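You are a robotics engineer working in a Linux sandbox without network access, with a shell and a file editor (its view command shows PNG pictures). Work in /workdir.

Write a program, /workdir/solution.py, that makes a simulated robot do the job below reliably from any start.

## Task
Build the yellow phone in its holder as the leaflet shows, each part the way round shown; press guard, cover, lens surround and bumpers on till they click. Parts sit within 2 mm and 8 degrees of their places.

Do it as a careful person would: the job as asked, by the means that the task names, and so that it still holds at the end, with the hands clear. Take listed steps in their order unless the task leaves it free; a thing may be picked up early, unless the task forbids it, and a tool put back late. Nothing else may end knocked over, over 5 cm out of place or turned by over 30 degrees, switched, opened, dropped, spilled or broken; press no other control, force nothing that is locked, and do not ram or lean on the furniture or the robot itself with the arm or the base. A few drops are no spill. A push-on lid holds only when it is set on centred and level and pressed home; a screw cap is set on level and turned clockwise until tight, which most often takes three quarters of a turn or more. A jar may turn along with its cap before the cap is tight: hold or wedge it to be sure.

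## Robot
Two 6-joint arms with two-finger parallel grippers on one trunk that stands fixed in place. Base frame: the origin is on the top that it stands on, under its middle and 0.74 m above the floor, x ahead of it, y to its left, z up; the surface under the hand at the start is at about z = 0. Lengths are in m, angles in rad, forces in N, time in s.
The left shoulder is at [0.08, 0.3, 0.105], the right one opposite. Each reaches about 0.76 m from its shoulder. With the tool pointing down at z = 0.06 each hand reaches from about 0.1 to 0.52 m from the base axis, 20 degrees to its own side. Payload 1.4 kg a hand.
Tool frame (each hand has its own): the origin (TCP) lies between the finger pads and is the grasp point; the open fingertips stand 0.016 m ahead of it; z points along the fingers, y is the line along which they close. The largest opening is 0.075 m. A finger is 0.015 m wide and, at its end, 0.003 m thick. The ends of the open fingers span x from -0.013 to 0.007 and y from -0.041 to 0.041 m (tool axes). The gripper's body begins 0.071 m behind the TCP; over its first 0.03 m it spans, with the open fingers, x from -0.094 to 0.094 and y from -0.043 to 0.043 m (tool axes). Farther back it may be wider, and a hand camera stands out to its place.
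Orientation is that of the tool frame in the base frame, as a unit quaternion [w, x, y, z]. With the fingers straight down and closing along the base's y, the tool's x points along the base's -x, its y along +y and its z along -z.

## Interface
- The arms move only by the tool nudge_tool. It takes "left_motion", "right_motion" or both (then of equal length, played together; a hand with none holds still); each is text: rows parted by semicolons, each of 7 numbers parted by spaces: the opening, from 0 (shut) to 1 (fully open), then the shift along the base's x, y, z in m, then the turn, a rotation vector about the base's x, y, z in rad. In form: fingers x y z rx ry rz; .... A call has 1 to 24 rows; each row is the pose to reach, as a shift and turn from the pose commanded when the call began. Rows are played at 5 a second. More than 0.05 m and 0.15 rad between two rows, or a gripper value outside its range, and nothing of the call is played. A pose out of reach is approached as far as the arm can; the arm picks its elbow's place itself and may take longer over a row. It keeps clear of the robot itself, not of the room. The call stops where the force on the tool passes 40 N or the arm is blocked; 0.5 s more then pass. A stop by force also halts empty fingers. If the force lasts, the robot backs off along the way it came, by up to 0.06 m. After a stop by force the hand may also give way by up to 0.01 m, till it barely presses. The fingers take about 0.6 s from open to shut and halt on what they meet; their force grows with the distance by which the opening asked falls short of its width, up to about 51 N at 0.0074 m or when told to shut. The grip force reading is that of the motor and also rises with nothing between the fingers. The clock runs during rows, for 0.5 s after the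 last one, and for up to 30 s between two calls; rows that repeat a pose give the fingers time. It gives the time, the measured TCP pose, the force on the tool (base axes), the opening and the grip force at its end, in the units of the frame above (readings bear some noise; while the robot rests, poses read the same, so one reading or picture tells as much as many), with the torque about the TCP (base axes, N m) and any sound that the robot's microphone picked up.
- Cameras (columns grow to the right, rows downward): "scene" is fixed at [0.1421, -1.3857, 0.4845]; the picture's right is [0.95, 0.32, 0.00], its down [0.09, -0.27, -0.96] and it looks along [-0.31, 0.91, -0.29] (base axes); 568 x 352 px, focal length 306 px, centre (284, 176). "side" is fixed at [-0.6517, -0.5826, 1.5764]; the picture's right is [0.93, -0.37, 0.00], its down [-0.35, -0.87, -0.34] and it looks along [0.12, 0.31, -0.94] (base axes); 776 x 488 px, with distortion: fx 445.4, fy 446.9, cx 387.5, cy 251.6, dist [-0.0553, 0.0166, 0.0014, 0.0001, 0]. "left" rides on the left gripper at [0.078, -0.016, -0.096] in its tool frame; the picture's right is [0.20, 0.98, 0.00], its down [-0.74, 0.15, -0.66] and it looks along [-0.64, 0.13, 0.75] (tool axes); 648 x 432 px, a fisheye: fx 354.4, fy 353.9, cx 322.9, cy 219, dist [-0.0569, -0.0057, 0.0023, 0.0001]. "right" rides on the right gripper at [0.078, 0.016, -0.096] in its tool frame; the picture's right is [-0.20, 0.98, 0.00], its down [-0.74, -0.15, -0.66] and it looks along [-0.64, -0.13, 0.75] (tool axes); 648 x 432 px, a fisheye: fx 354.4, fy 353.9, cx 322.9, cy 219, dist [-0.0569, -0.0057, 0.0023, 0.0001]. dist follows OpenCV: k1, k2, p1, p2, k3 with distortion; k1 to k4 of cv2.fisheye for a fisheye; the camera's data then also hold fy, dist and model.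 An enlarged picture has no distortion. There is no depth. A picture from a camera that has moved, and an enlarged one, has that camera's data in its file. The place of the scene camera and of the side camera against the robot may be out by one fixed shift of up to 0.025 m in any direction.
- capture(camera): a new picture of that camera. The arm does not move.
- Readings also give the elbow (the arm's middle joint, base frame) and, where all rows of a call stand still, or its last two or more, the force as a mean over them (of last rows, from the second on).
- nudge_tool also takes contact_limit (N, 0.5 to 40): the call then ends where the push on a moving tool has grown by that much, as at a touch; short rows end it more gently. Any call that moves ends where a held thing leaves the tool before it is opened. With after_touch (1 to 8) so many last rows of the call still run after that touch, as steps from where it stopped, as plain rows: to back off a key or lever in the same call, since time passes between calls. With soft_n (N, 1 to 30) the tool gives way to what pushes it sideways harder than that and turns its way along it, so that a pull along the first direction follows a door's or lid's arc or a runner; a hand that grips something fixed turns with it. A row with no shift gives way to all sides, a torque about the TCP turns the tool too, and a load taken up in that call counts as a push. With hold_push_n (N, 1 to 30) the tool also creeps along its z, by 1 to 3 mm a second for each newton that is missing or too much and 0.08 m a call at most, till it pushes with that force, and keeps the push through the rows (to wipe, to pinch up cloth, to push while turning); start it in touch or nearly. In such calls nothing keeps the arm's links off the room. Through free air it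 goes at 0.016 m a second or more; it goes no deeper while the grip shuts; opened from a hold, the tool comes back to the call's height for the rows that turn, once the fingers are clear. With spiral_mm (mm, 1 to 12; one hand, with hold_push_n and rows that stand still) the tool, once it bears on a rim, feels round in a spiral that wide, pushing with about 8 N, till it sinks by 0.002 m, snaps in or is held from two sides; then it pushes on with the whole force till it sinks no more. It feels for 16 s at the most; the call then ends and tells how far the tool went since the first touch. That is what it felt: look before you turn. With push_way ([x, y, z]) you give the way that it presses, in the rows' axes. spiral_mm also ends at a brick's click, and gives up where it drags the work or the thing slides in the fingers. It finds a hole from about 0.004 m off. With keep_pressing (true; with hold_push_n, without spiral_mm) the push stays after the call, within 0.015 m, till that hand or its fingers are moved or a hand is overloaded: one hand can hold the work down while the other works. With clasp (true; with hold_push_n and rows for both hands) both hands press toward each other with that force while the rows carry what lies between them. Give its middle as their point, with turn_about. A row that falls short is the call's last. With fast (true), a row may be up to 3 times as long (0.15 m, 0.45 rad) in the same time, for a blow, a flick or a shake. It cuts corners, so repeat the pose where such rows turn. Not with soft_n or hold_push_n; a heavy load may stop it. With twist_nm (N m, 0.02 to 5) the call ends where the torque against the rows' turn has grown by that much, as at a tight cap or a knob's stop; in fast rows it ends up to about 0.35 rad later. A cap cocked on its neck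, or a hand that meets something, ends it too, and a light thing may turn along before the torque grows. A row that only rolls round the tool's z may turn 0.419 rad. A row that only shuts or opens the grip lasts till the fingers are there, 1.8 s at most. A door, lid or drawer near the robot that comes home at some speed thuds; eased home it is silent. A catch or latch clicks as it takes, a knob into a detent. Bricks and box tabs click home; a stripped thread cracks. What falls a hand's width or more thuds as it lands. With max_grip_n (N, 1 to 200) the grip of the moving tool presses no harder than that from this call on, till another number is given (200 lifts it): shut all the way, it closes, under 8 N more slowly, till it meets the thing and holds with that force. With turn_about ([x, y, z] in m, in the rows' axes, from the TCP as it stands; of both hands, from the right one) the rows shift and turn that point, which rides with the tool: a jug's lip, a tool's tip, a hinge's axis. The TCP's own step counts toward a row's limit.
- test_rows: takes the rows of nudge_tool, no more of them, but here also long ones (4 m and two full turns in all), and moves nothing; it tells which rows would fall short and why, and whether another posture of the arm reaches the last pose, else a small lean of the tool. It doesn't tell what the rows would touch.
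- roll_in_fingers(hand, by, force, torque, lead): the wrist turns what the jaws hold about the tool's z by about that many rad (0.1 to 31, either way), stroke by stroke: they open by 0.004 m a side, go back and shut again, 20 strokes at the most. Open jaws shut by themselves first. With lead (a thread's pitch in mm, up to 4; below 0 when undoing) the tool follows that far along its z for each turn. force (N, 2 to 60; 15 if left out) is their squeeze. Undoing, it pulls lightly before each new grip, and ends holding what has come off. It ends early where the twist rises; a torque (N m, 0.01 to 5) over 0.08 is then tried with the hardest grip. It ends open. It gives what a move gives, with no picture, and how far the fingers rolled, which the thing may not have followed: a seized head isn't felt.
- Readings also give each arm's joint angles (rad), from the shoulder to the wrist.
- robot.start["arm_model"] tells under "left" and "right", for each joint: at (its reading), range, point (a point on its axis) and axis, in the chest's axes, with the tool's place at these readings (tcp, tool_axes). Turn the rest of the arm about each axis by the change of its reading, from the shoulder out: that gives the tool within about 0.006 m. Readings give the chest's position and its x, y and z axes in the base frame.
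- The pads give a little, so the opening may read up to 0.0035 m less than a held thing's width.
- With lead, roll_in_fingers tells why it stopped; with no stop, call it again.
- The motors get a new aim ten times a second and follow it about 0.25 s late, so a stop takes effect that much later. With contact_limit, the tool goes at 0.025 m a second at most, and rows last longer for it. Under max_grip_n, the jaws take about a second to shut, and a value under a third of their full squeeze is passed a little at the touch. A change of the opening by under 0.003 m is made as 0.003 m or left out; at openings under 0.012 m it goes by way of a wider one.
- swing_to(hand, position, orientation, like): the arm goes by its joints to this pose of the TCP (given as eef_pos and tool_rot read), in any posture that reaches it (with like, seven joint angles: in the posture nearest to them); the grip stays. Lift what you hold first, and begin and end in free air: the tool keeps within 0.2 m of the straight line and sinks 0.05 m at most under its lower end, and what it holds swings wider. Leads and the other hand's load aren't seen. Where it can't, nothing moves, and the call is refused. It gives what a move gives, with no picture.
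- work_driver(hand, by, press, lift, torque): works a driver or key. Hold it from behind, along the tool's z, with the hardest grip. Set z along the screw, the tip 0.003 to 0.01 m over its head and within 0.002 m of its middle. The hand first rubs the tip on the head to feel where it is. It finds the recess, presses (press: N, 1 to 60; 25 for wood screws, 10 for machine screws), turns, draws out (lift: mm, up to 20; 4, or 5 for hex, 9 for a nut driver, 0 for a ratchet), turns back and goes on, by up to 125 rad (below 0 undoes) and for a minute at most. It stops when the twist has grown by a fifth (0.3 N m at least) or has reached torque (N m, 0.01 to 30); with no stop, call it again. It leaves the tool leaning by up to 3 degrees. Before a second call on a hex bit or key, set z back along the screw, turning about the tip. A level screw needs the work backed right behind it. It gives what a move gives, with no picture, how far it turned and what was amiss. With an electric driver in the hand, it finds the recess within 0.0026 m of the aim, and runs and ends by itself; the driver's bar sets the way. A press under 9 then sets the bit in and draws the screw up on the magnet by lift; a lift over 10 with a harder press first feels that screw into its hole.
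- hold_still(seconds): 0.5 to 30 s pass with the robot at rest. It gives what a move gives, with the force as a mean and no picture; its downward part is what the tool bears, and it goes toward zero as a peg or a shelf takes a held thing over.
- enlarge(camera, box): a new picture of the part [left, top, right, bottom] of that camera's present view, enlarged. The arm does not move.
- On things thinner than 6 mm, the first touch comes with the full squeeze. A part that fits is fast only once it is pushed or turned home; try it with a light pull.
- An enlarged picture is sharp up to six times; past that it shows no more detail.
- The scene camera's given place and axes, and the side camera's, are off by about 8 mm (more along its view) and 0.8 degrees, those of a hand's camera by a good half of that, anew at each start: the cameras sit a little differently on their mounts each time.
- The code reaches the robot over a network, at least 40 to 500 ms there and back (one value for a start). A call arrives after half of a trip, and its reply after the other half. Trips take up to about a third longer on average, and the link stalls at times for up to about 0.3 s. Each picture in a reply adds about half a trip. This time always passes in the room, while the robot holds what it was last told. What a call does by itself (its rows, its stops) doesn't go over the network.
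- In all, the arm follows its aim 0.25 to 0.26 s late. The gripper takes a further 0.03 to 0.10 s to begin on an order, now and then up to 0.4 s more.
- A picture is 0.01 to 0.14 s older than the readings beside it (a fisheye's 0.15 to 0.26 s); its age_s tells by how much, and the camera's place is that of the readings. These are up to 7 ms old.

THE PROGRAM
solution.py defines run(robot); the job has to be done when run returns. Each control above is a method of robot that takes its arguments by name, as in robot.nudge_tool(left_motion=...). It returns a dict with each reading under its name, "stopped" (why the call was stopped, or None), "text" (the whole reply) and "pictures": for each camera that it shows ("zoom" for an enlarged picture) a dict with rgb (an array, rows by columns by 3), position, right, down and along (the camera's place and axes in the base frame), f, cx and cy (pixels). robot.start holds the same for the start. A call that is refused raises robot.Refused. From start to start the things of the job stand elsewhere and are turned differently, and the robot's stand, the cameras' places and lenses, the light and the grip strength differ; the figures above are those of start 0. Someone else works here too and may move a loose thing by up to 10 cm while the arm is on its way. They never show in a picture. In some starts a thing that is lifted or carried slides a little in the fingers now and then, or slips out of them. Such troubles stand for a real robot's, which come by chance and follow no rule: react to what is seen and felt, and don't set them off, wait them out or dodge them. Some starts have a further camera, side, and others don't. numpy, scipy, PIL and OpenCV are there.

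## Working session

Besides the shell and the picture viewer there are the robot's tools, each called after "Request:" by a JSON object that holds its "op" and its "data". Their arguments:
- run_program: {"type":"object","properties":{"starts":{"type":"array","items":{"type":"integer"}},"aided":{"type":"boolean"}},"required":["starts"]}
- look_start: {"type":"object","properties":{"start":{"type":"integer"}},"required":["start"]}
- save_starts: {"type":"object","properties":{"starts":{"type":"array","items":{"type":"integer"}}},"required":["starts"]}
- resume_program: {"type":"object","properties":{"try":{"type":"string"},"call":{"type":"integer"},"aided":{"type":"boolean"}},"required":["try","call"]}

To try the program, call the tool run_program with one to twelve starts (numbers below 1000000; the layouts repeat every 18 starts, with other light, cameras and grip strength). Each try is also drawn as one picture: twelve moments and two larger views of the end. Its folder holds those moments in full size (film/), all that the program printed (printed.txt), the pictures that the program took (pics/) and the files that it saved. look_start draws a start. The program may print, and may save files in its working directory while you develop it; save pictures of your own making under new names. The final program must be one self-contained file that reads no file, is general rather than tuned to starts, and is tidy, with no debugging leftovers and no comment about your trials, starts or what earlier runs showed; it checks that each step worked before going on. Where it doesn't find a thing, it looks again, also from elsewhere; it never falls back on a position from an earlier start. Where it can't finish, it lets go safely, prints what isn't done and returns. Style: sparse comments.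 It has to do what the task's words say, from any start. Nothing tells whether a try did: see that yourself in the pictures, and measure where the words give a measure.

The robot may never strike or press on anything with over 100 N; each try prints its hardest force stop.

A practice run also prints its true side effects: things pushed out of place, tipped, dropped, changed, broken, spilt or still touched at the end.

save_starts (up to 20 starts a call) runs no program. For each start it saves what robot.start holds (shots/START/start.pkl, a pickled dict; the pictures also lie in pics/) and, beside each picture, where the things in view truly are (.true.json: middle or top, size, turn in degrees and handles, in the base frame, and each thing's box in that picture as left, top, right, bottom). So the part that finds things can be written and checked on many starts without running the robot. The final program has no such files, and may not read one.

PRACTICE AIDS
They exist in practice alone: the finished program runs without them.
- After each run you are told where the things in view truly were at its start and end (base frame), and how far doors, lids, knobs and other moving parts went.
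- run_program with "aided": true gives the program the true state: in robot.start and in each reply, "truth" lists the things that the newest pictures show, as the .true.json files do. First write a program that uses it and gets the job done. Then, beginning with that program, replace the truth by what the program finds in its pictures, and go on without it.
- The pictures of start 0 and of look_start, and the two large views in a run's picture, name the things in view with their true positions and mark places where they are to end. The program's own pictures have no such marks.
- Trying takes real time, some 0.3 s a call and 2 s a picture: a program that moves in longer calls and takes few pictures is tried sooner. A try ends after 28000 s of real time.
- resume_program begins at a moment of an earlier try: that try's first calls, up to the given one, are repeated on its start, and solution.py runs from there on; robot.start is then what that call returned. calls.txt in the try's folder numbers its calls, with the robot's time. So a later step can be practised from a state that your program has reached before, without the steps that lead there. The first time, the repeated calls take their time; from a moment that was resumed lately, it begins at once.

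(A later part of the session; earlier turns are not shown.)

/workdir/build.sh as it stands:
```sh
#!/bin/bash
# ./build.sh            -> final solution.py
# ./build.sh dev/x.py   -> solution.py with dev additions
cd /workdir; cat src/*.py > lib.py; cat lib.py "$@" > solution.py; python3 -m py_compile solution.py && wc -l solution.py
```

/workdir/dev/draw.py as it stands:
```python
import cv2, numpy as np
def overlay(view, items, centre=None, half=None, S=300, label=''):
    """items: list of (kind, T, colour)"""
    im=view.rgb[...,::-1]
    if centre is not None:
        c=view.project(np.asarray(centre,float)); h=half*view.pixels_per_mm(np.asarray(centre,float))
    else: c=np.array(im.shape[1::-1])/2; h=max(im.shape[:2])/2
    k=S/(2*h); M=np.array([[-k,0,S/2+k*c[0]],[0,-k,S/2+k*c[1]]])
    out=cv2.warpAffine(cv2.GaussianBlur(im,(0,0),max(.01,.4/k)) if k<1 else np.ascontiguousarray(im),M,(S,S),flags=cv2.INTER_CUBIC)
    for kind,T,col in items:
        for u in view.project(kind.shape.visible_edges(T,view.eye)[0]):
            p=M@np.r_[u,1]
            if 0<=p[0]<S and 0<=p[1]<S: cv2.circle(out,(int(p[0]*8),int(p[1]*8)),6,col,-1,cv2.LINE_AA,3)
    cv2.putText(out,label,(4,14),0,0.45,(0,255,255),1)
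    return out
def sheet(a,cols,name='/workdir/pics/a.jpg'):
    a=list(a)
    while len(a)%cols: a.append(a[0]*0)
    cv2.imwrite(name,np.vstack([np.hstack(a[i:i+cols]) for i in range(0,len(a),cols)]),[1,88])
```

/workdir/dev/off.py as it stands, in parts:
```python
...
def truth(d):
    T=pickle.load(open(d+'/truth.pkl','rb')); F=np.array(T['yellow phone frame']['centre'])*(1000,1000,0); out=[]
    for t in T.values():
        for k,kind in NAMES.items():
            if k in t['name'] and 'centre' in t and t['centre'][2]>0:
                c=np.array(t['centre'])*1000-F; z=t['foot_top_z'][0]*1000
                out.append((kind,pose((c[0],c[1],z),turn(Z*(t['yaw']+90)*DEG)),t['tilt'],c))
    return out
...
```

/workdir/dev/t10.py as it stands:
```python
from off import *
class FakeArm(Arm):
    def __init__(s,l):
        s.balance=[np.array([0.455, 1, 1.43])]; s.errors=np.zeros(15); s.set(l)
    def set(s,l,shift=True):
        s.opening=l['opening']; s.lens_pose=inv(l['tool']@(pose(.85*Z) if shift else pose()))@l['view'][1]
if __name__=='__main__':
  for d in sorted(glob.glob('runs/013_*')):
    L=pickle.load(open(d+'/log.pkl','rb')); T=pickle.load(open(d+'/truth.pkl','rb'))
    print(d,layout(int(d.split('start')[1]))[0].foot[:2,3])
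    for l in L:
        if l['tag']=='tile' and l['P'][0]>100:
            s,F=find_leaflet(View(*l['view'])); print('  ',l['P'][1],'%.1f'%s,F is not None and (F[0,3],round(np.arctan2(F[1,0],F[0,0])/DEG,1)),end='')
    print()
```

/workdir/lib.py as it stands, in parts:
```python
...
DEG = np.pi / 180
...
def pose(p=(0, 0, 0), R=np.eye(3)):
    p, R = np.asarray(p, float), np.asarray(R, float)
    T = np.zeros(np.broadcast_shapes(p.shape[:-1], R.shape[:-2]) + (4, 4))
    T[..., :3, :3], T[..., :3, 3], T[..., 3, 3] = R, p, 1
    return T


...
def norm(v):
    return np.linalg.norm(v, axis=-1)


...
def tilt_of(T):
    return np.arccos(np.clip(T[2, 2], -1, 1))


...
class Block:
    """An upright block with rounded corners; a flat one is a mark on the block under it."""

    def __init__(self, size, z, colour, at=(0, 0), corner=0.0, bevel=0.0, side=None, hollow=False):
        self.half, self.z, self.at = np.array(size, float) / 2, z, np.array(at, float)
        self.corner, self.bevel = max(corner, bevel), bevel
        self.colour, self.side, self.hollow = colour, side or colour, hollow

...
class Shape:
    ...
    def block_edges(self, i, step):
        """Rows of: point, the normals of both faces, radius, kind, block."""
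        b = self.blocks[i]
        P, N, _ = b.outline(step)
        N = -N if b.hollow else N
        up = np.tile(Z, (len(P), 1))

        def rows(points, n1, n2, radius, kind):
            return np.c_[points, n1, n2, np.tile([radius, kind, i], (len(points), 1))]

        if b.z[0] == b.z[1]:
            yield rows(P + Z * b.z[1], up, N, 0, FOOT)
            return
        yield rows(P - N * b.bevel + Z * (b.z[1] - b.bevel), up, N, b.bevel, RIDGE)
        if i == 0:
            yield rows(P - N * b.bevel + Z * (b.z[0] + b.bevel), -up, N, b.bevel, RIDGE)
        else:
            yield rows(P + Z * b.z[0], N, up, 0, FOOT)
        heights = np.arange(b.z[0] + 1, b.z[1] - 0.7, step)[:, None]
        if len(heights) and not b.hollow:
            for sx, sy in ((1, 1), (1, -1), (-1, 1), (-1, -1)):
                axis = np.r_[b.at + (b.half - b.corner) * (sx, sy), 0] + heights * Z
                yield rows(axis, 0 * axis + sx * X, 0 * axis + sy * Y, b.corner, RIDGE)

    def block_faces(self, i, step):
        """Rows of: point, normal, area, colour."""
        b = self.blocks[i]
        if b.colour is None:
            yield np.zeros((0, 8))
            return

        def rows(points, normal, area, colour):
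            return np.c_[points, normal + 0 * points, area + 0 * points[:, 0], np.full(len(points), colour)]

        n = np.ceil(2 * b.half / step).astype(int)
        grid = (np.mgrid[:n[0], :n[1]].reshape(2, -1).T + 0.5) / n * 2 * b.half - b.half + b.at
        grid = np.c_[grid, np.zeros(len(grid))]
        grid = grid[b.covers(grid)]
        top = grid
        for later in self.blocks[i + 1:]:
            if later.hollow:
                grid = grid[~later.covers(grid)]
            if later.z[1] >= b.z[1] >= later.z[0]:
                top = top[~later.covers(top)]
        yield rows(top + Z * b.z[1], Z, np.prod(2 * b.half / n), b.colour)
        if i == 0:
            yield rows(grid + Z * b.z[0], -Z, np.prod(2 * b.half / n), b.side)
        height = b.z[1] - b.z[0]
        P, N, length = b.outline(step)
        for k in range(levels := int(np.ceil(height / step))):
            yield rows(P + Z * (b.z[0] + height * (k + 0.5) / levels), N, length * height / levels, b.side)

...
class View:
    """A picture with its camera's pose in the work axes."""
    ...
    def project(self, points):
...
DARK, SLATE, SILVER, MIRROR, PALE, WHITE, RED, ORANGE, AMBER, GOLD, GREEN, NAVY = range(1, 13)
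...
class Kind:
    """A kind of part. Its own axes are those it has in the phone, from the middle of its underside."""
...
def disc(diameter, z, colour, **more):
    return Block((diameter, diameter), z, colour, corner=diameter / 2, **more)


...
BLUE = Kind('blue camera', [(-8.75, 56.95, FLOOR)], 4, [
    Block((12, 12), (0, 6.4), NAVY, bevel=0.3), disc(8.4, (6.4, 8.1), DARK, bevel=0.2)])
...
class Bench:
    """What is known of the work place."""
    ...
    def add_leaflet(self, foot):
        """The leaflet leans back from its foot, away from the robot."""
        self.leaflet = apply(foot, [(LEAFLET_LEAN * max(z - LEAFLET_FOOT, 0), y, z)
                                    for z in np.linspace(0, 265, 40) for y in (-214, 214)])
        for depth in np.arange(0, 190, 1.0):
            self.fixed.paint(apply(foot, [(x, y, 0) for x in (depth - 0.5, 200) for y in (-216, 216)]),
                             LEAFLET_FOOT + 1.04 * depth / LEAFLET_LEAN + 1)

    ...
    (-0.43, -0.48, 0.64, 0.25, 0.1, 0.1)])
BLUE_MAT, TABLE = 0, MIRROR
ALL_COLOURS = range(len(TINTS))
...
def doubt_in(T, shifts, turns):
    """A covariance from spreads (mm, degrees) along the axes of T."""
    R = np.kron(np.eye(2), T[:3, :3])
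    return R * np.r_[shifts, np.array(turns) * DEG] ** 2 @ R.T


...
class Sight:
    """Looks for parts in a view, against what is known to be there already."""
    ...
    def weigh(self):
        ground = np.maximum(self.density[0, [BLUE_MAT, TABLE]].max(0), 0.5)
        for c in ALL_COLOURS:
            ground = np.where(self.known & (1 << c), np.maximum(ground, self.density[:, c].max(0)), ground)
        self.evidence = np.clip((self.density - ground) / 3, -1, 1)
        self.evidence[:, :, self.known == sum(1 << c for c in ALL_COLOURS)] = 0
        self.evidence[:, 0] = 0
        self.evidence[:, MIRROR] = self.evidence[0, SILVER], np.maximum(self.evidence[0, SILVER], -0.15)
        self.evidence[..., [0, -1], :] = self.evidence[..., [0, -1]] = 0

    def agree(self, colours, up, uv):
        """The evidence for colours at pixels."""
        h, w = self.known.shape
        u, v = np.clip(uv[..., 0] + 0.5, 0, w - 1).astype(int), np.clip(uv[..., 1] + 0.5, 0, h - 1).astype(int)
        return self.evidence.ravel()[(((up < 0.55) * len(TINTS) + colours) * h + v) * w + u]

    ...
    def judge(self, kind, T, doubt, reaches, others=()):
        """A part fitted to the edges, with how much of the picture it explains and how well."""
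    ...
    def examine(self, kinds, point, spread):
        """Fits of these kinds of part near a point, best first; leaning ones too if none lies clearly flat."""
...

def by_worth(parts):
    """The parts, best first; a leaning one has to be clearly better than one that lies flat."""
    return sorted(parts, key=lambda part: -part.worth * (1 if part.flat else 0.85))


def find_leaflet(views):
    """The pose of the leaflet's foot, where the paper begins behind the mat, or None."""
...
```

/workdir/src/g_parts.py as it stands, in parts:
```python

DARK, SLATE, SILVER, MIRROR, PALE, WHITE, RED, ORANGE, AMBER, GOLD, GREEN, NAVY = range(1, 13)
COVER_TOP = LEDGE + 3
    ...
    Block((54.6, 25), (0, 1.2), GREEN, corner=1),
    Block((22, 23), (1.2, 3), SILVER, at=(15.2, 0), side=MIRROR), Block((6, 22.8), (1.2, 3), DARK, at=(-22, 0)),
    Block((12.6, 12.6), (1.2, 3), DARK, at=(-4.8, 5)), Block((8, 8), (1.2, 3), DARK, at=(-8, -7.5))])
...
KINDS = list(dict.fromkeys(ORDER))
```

View /workdir/pics/a.jpg

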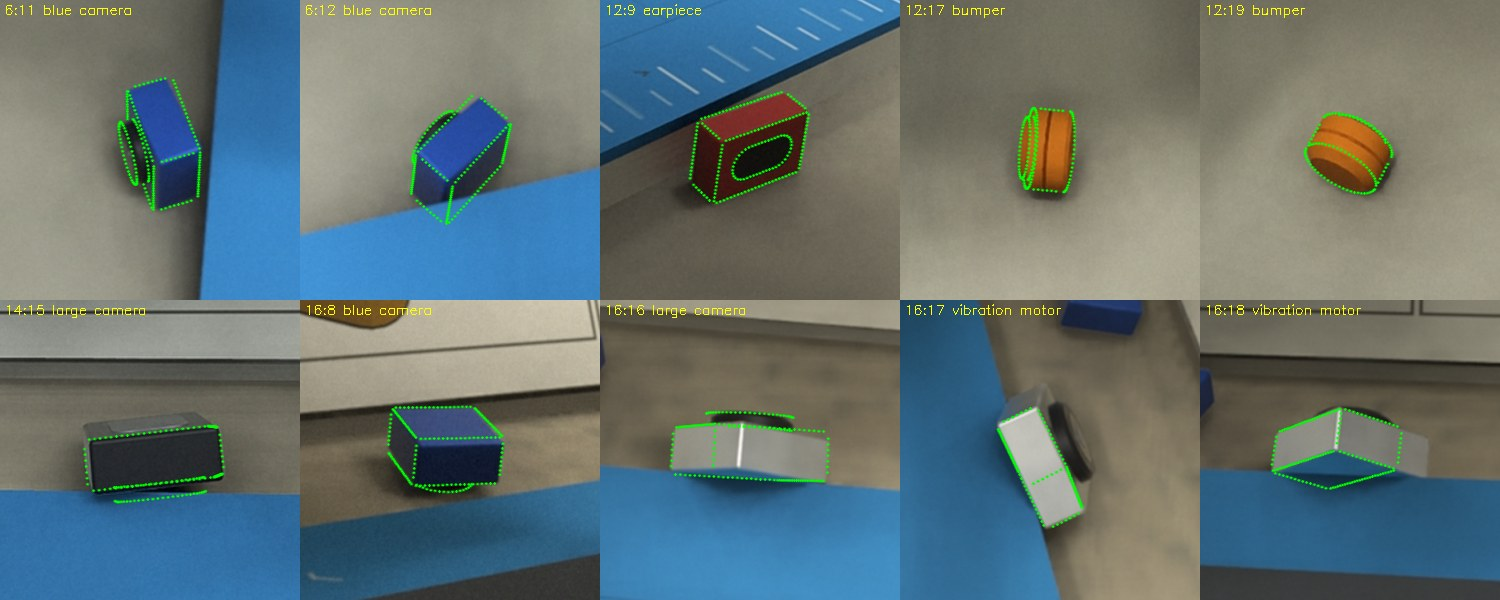

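```bash
cd /workdir && python3 - <<'E'
s=open('src/g_parts.py').read()
s=s.replace(', side=MIRROR','').replace('SILVER, MIRROR, PALE','SILVER, TABLE, PALE')
open('src/g_parts.py','w').write(s)
s=open('src/b_shapes.py').read()
s=s.replace('bevel=0.0, side=None, hollow','bevel=0.0, hollow').replace("self.colour, self.side, self.hollow = colour, side or colour, hollow","self.colour, self.hollow = colour, hollow")
s=s.replace('''        def rows(points, normal, area, colour):
            return np.c_[points, normal + 0 * points, area + 0 * points[:, 0], np.full(len(points), colour)]''','''        def rows(points, normal, area):
            return np.c_[points, normal + 0 * points, area + 0 * points[:, 0], np.full(len(points), b.colour)]''').replace(', b.colour)\n        if i == 0',')\n        if i == 0').replace(', b.side)',')')
open('src/b_shapes.py','w').write(s)
s=open('src/i_sight.py').read()
s=s.replace('''        self.evidence[:, 0] = 0
        self.evidence[:, MIRROR] = self.evidence[0, SILVER], np.maximum(self.evidence[0, SILVER], -0.15)
''','''        # Silver that does not face up mirrors whatever is near.
        self.evidence[1, SILVER] = np.maximum(self.evidence[0, SILVER], -0.15)
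''').replace("BLUE_MAT, TABLE = 0, MIRROR","BLUE_MAT = 0").replace("(up < 0.55)","(up < 0.8)")
s=s.replace('''def by_worth(parts):''','''def agreed(sights, parts):
    """The fits that all the sights together bear out best, each as the last sight shows it."""
    for part in parts:
        doubt = doubt_in(pose(), (1.5, 1.5, 0.2), (0.2, 0.2, 4)) if part.flat else doubt_in(pose(), [1.5] * 3, [4] * 3)
        fits = [part]
        for sight in sights:
            fits.append(sight.judge(part.kind, fits[-1].T, doubt, part.kind.step * np.array([3, 2, 1.2, 0.7, 0.4])))
        fits[-1].worth = np.mean([fit.worth for fit in fits[1:]])
        fits[-1].support = np.mean([fit.support for fit in fits[1:]])
        yield fits[-1]


def by_worth(parts):''')
open('src/i_sight.py','w').write(s)
E
./build.sh; cat > dev/t15.py <<'E'
from t10 import *
from draw import *
out=[]
for w in sys.argv[1:]:
    s,ii=w.split(':')
    d='runs/013_start'+s; L=pickle.load(open(d+'/log.pkl','rb')); tr=truth(d)
    b=Bench(); b.add_leaflet(find_leaflet([View(*l['view']) for l in L if l['tag']=='tile'])); S=[]; H=[]; t0=time.time()
    for i in map(int,ii.split(',')):
        l=L[i]; a=FakeArm(l); v=View(*l['view']); sg=Sight(v,a,b); S.append(sg)
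        k,T,tilt,c=min(tr,key=lambda t:norm(v.project(t[3])-324))
        H+=sg.examine([q for q in KINDS if .6<q.radius/k.radius<1.6],c+(1.5,-1,0),5)[:6]
    fl=by_worth(agreed(S,H)); p=fl[0]
    print(w,k.name[:6],'t%d'%tilt,'->',p and '%s t%.0f w%.0f sh%.2f su%.2f err %s'%(p.kind.name[:6],tilt_of(p.T)/DEG,p.worth,p.share,p.support,p.middle-c),'|',' '.join('%s/%.0f/%.0f/%.2f'%(q.kind.name[:3],tilt_of(q.T)/DEG,q.worth,q.support) for q in fl[1:7]),'%.1fs'%(time.time()-t0))
    out+=[overlay(sg.view,[(p.kind,p.T,(0,255,0))],c,20,250,w) for sg in S]
sheet(out,6)
E
python3 dev/t15.py 6:8,9,10 6:11,12,13 12:17,18,19 14:13,14,15 15:8,9,10 16:16,17,18
```

```text
1326 solution.py
6:8,9,10 large  t180 -> large  t179 w390 sh0.02 su0.96 err [ 1.37 -0.6  -0.93] | lar/179/390/0.96 lar/180/356/0.88 lar/180/356/0.88 lar/90/95/0.36 vib/180/95/0.45 lar/156/109/0.43 4.3s
6:11,12,13 blue c t90 -> blue c t91 w186 sh0.55 su0.63 err [ 1.49 -1.6  -1.02] | blu/91/175/0.60 blu/90/168/0.60 blu/90/157/0.58 blu/90/157/0.58 blu/89/153/0.63 blu/90/117/0.53 5.0s
12:17,18,19 bumper t90 -> bumper t90 w166 sh0.62 su0.72 err [ 0.06 -0.21  0.06] | bum/90/165/0.72 bum/90/157/0.70 bum/91/155/0.68 bum/90/151/0.72 bum/95/161/0.72 bum/90/131/0.67 4.2s
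14:13,14,15 loudsp t28 -> loudsp t34 w370 sh0.43 su0.77 err [ 0.39 -0.   -1.81] | lou/34/363/0.75 lou/34/352/0.72 lou/146/177/0.60 lou/34/167/0.52 lou/21/94/0.30 lou/21/93/0.29 5.7s
15:8,9,10 blue c t90 -> blue c t90 w201 sh0.50 su0.77 err [ 1.   -0.48 -0.37] | blu/90/180/0.71 blu/90/180/0.71 blu/90/179/0.71 blu/90/134/0.62 blu/90/133/0.62 blu/89/35/0.36 2.9s
16:16,17,18 large  t54 -> large  t58 w107 sh0.20 su0.55 err [ 1.33  0.43 -1.2 ] | vib/124/104/0.57 vib/118/63/0.45 vib/51/63/0.48 vib/58/61/0.39 vib/122/59/0.47 vib/59/58/0.42 4.7s
```

View /workdir/pics/a.jpg

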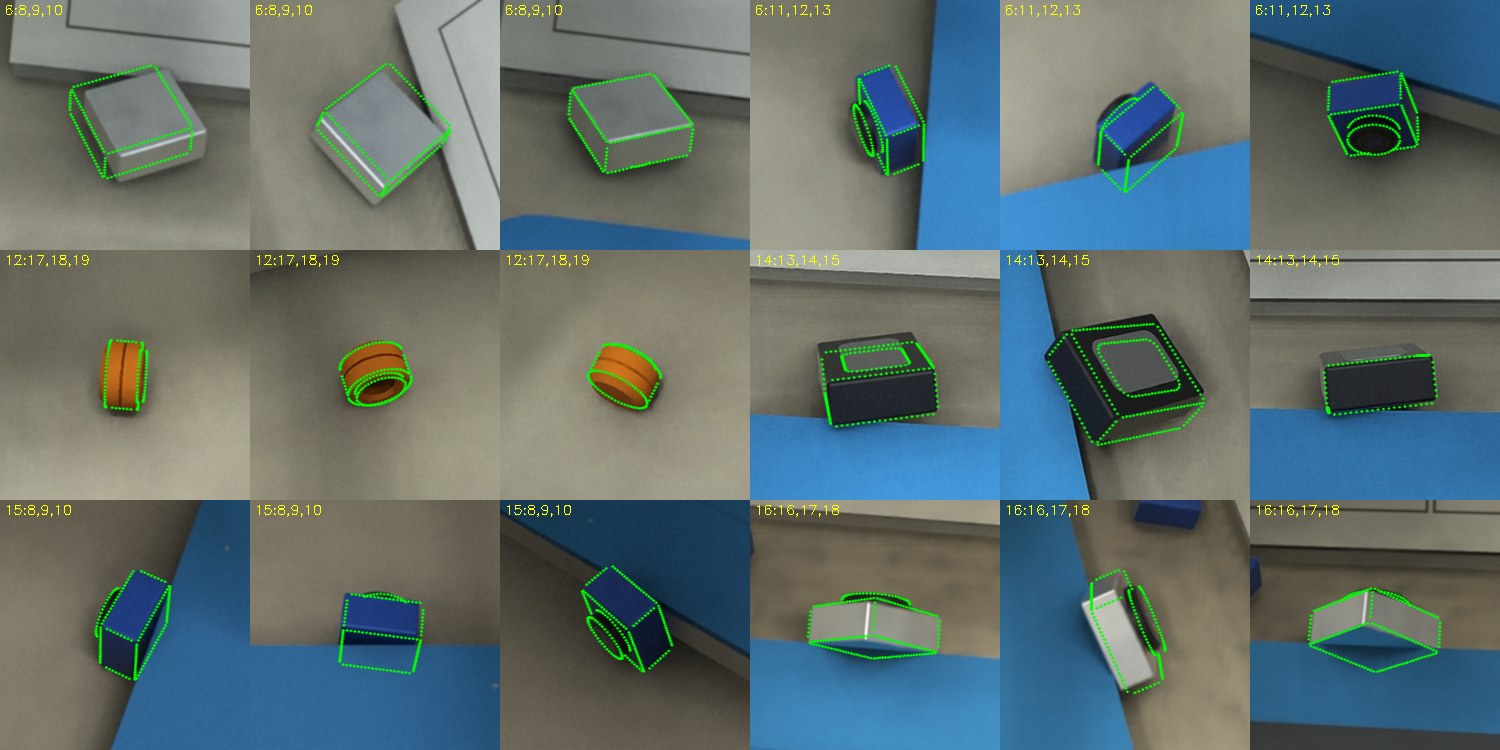

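```bash
cd /workdir && cat > dev/t16.py <<'E'
from t10 import *
import itertools
S=[]
for s,ii in (('15',(8,9,10,11)),('6',(11,12,13,14)),('16',(8,))):
    d='runs/013_start'+s; L=pickle.load(open(d+'/log.pkl','rb')); tr=truth(d); b=Bench()
    for i in ii:
        l=L[i]; a=FakeArm(l); v=View(*l['view']); sg=Sight(v,a,b)
        k,T,tilt,c=min(tr,key=lambda t:norm(v.project(t[3])-324))
        S.append((sg,sg.examine([BLUE],c,4)[0].T))
L=pickle.load(open('runs/014_start1/log.pkl','rb'))
for i in (6,7):
    l=L[i]; S.append((Sight(View(*l['view']),FakeArm(l),Bench()),l['T']))
res=[]
for h,t,d in itertools.product((5.2,5.5,5.8,6.1,6.4),(1.7,2.0,2.3),(8.4,8.8,9.2)):
    k=Kind('b',[(0,0,0)],4,[Block((12,12),(0,h),NAVY,bevel=.3),disc(d,(h,h+t),DARK,bevel=.2)])
    f=[sg.judge(k,T,doubt_in(pose(),(1,1,.5),(1,1,3)),(1.2,.7,.4,.4)) for sg,T in S]
    res.append((np.mean([p.support for p in f]),h,t,d,np.array([p.support for p in f])))
for r in sorted(res,key=lambda r:-r[0])[:6]: print(r)
print([r for r in res if r[1:4]==(6.4,1.7,8.4)])
E
python3 dev/t16.py; grep -h "blue camera" -A12 shots/1/pics/*side.true.json | head -30
```

```text
(np.float64(0.778386476208959), 6.1, 1.7, 8.4, array([0.78, 0.98, 0.63, 0.82, 0.65, 0.8 , 0.8 , 0.71, 0.75, 0.87, 0.76]))
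(np.float64(0.7546676435134714), 5.8, 1.7, 8.4, array([0.76, 0.91, 0.67, 0.79, 0.63, 0.79, 0.79, 0.64, 0.67, 0.88, 0.77]))
(np.float64(0.7483475133658207), 6.1, 2.0, 8.4, array([0.8 , 0.96, 0.73, 0.77, 0.65, 0.68, 0.8 , 0.73, 0.67, 0.79, 0.66]))
(np.float64(0.738106659023099), 6.1, 1.7, 8.8, array([0.77, 0.99, 0.62, 0.83, 0.64, 0.75, 0.79, 0.7 , 0.72, 0.7 , 0.61]))
(np.float64(0.733829174343465), 5.8, 2.0, 8.4, array([0.74, 0.87, 0.71, 0.77, 0.62, 0.8 , 0.78, 0.68, 0.62, 0.8 , 0.69]))
(np.float64(0.7129439255403568), 5.8, 1.7, 8.8, array([0.75, 0.92, 0.64, 0.77, 0.62, 0.73, 0.77, 0.63, 0.67, 0.71, 0.64]))
[(np.float64(0.7002242653632581), 6.4, 1.7, 8.4, array([0.75, 0.85, 0.55, 0.7 , 0.58, 0.68, 0.7 , 0.61, 0.79, 0.84, 0.66]))]
{"time_s": 0.0, "things": [{"name": "large camera module", "centre": [0.4, 0.332, 0.004], "size": [0.015, 0.015, 0.008], "yaw": -129.0, "tilt": 0, "foot_top_z": [0.0, 0.008]}, {"name": "blue camera module", "centre": [0.272, 0.146, 0.013], "size": [0.012, 0.012, 0.008], "yaw": -177.0, "tilt": 0, "foot_top_z": [0.009, 0.017]}, {"name": "selfie camera module", "centre": [0.282, 0.287, 0.012], "size": [0.01, 0.01, 0.006], "yaw": -56.0, "tilt": 0, "foot_top_z": [0.009, 0.015]}, {"name": "black loudspeaker", "centre": [0.28, -0.092, 0.013], "size": [0.021, 0.017, 0.007], "yaw": 127.0, "tilt": 0, "foot_top_z": [0.009, 0.016]}, {"name": "green port board", "centre": [0.265, -0.13, 0.018], "size": [0.021, 0.016, 0.004], "yaw": -90.0, "tilt": 0, "foot_top_z": [0.016, 0.02]}, {"name": "green logic board", "centre": [0.35, 0.175, 0.018], "size": [0.025, 0.055, 0.003], "yaw": -90.0, "tilt": 0, "foot_top_z": [0.016, 0.019], "box": [563, 132, 575, 138]}, {"name": "orange-banded battery", "centre": [0.405, -0.108, 0.013], "size": [0.06, 0.055, 0.008], "yaw": 104.0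, "tilt": 0, "foot_top_z": [0.009, 0.017], "box": [614, 163, 633, 176]}, {"name": "white board guard", "centre": [0.35, 0.245, 0.018], "size": [0.028, 0.055, 0.004], "yaw": -90.0, "tilt": 0, "foot_top_z": [0.016, 0.02], "box": [552, 123, 565, 130]}, {"name": "ribbed back cover", "centre": [0.38, 0.04, 0.019], "size": [0.134, 0.059, 0.006], "yaw": -90.0, "tilt": 0, "foot_top_z": [0.016, 0.022], "box": [580, 140, 611, 161]}, {"name": "silver lens surround", "centre": [0.365, -0.175, 0.018], "size": [0.019, 0.034, 0.004], "yaw": -90.0, "tilt": 0, "foot_top_z": [0.016, 0.02]}, {"name": "yellow polishing cloth", "centre": [0.358, -0.389, 0.016], "corners": [[0.282, -0.367, 0.04], [0.312, -0.481, 0.002], [0.454, -0.461, 0.008], [0.438, -0.272, 0.003]], "top_z": 0.056, "own_corners": [[0.353, -0.392, 0.001], [0.312, -0.481, 0.002], [0.373, -0.497, 0.009], [0.438, -0.272, 0.003]], "lies_open": 0.36, "box": [652, 193, 704, 238]}, {"name": "purple screen cloth", "centre": [0.367, 0.508, 0.014], "corners": [[0.26, 0.552, 0.009], [0.347, 0.45, 0.007], [0.468, 0.44, 0.011], [0.441, 0.59, 0.001]], "top_z": 0.046, "own_corners": [[0.26, 0.552, 0.009], [0.276, 0.529, 0.001], [0.446, 0.484, 0.001], [0.441, 0.59, 0.001]], "lies_open": 0.36, "box": [502, 91, 550, 107]}, {"name": "blue work board", "centre": [0.28, 0.04, 0.009], "size": [0.5, 0.32, 0.018], "yaw": -90.0, "tilt": 0, "foot_top_z": [0.0, 0.018], "box": [512, 118, 648, 208]}, {"name": "yellow phone frame", "centre": [0.27, 0.04, 0.016], "size": [0.14, 0.066, 0.014], "yaw": -90.0, "tilt": 0, "foot_top_z": [0.009, 0.024], "box": [559, 145, 593, 170]}, {"name": "phone building leaflet", "centre": [0.555, 0.034, 0.133], "size": [0.42, 0.193, 0.265], "yaw": -90.0, "tilt": 0, "foot_top_z": [0.0, 0.265], "box": [575, 63, 700, 175]}]}
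```

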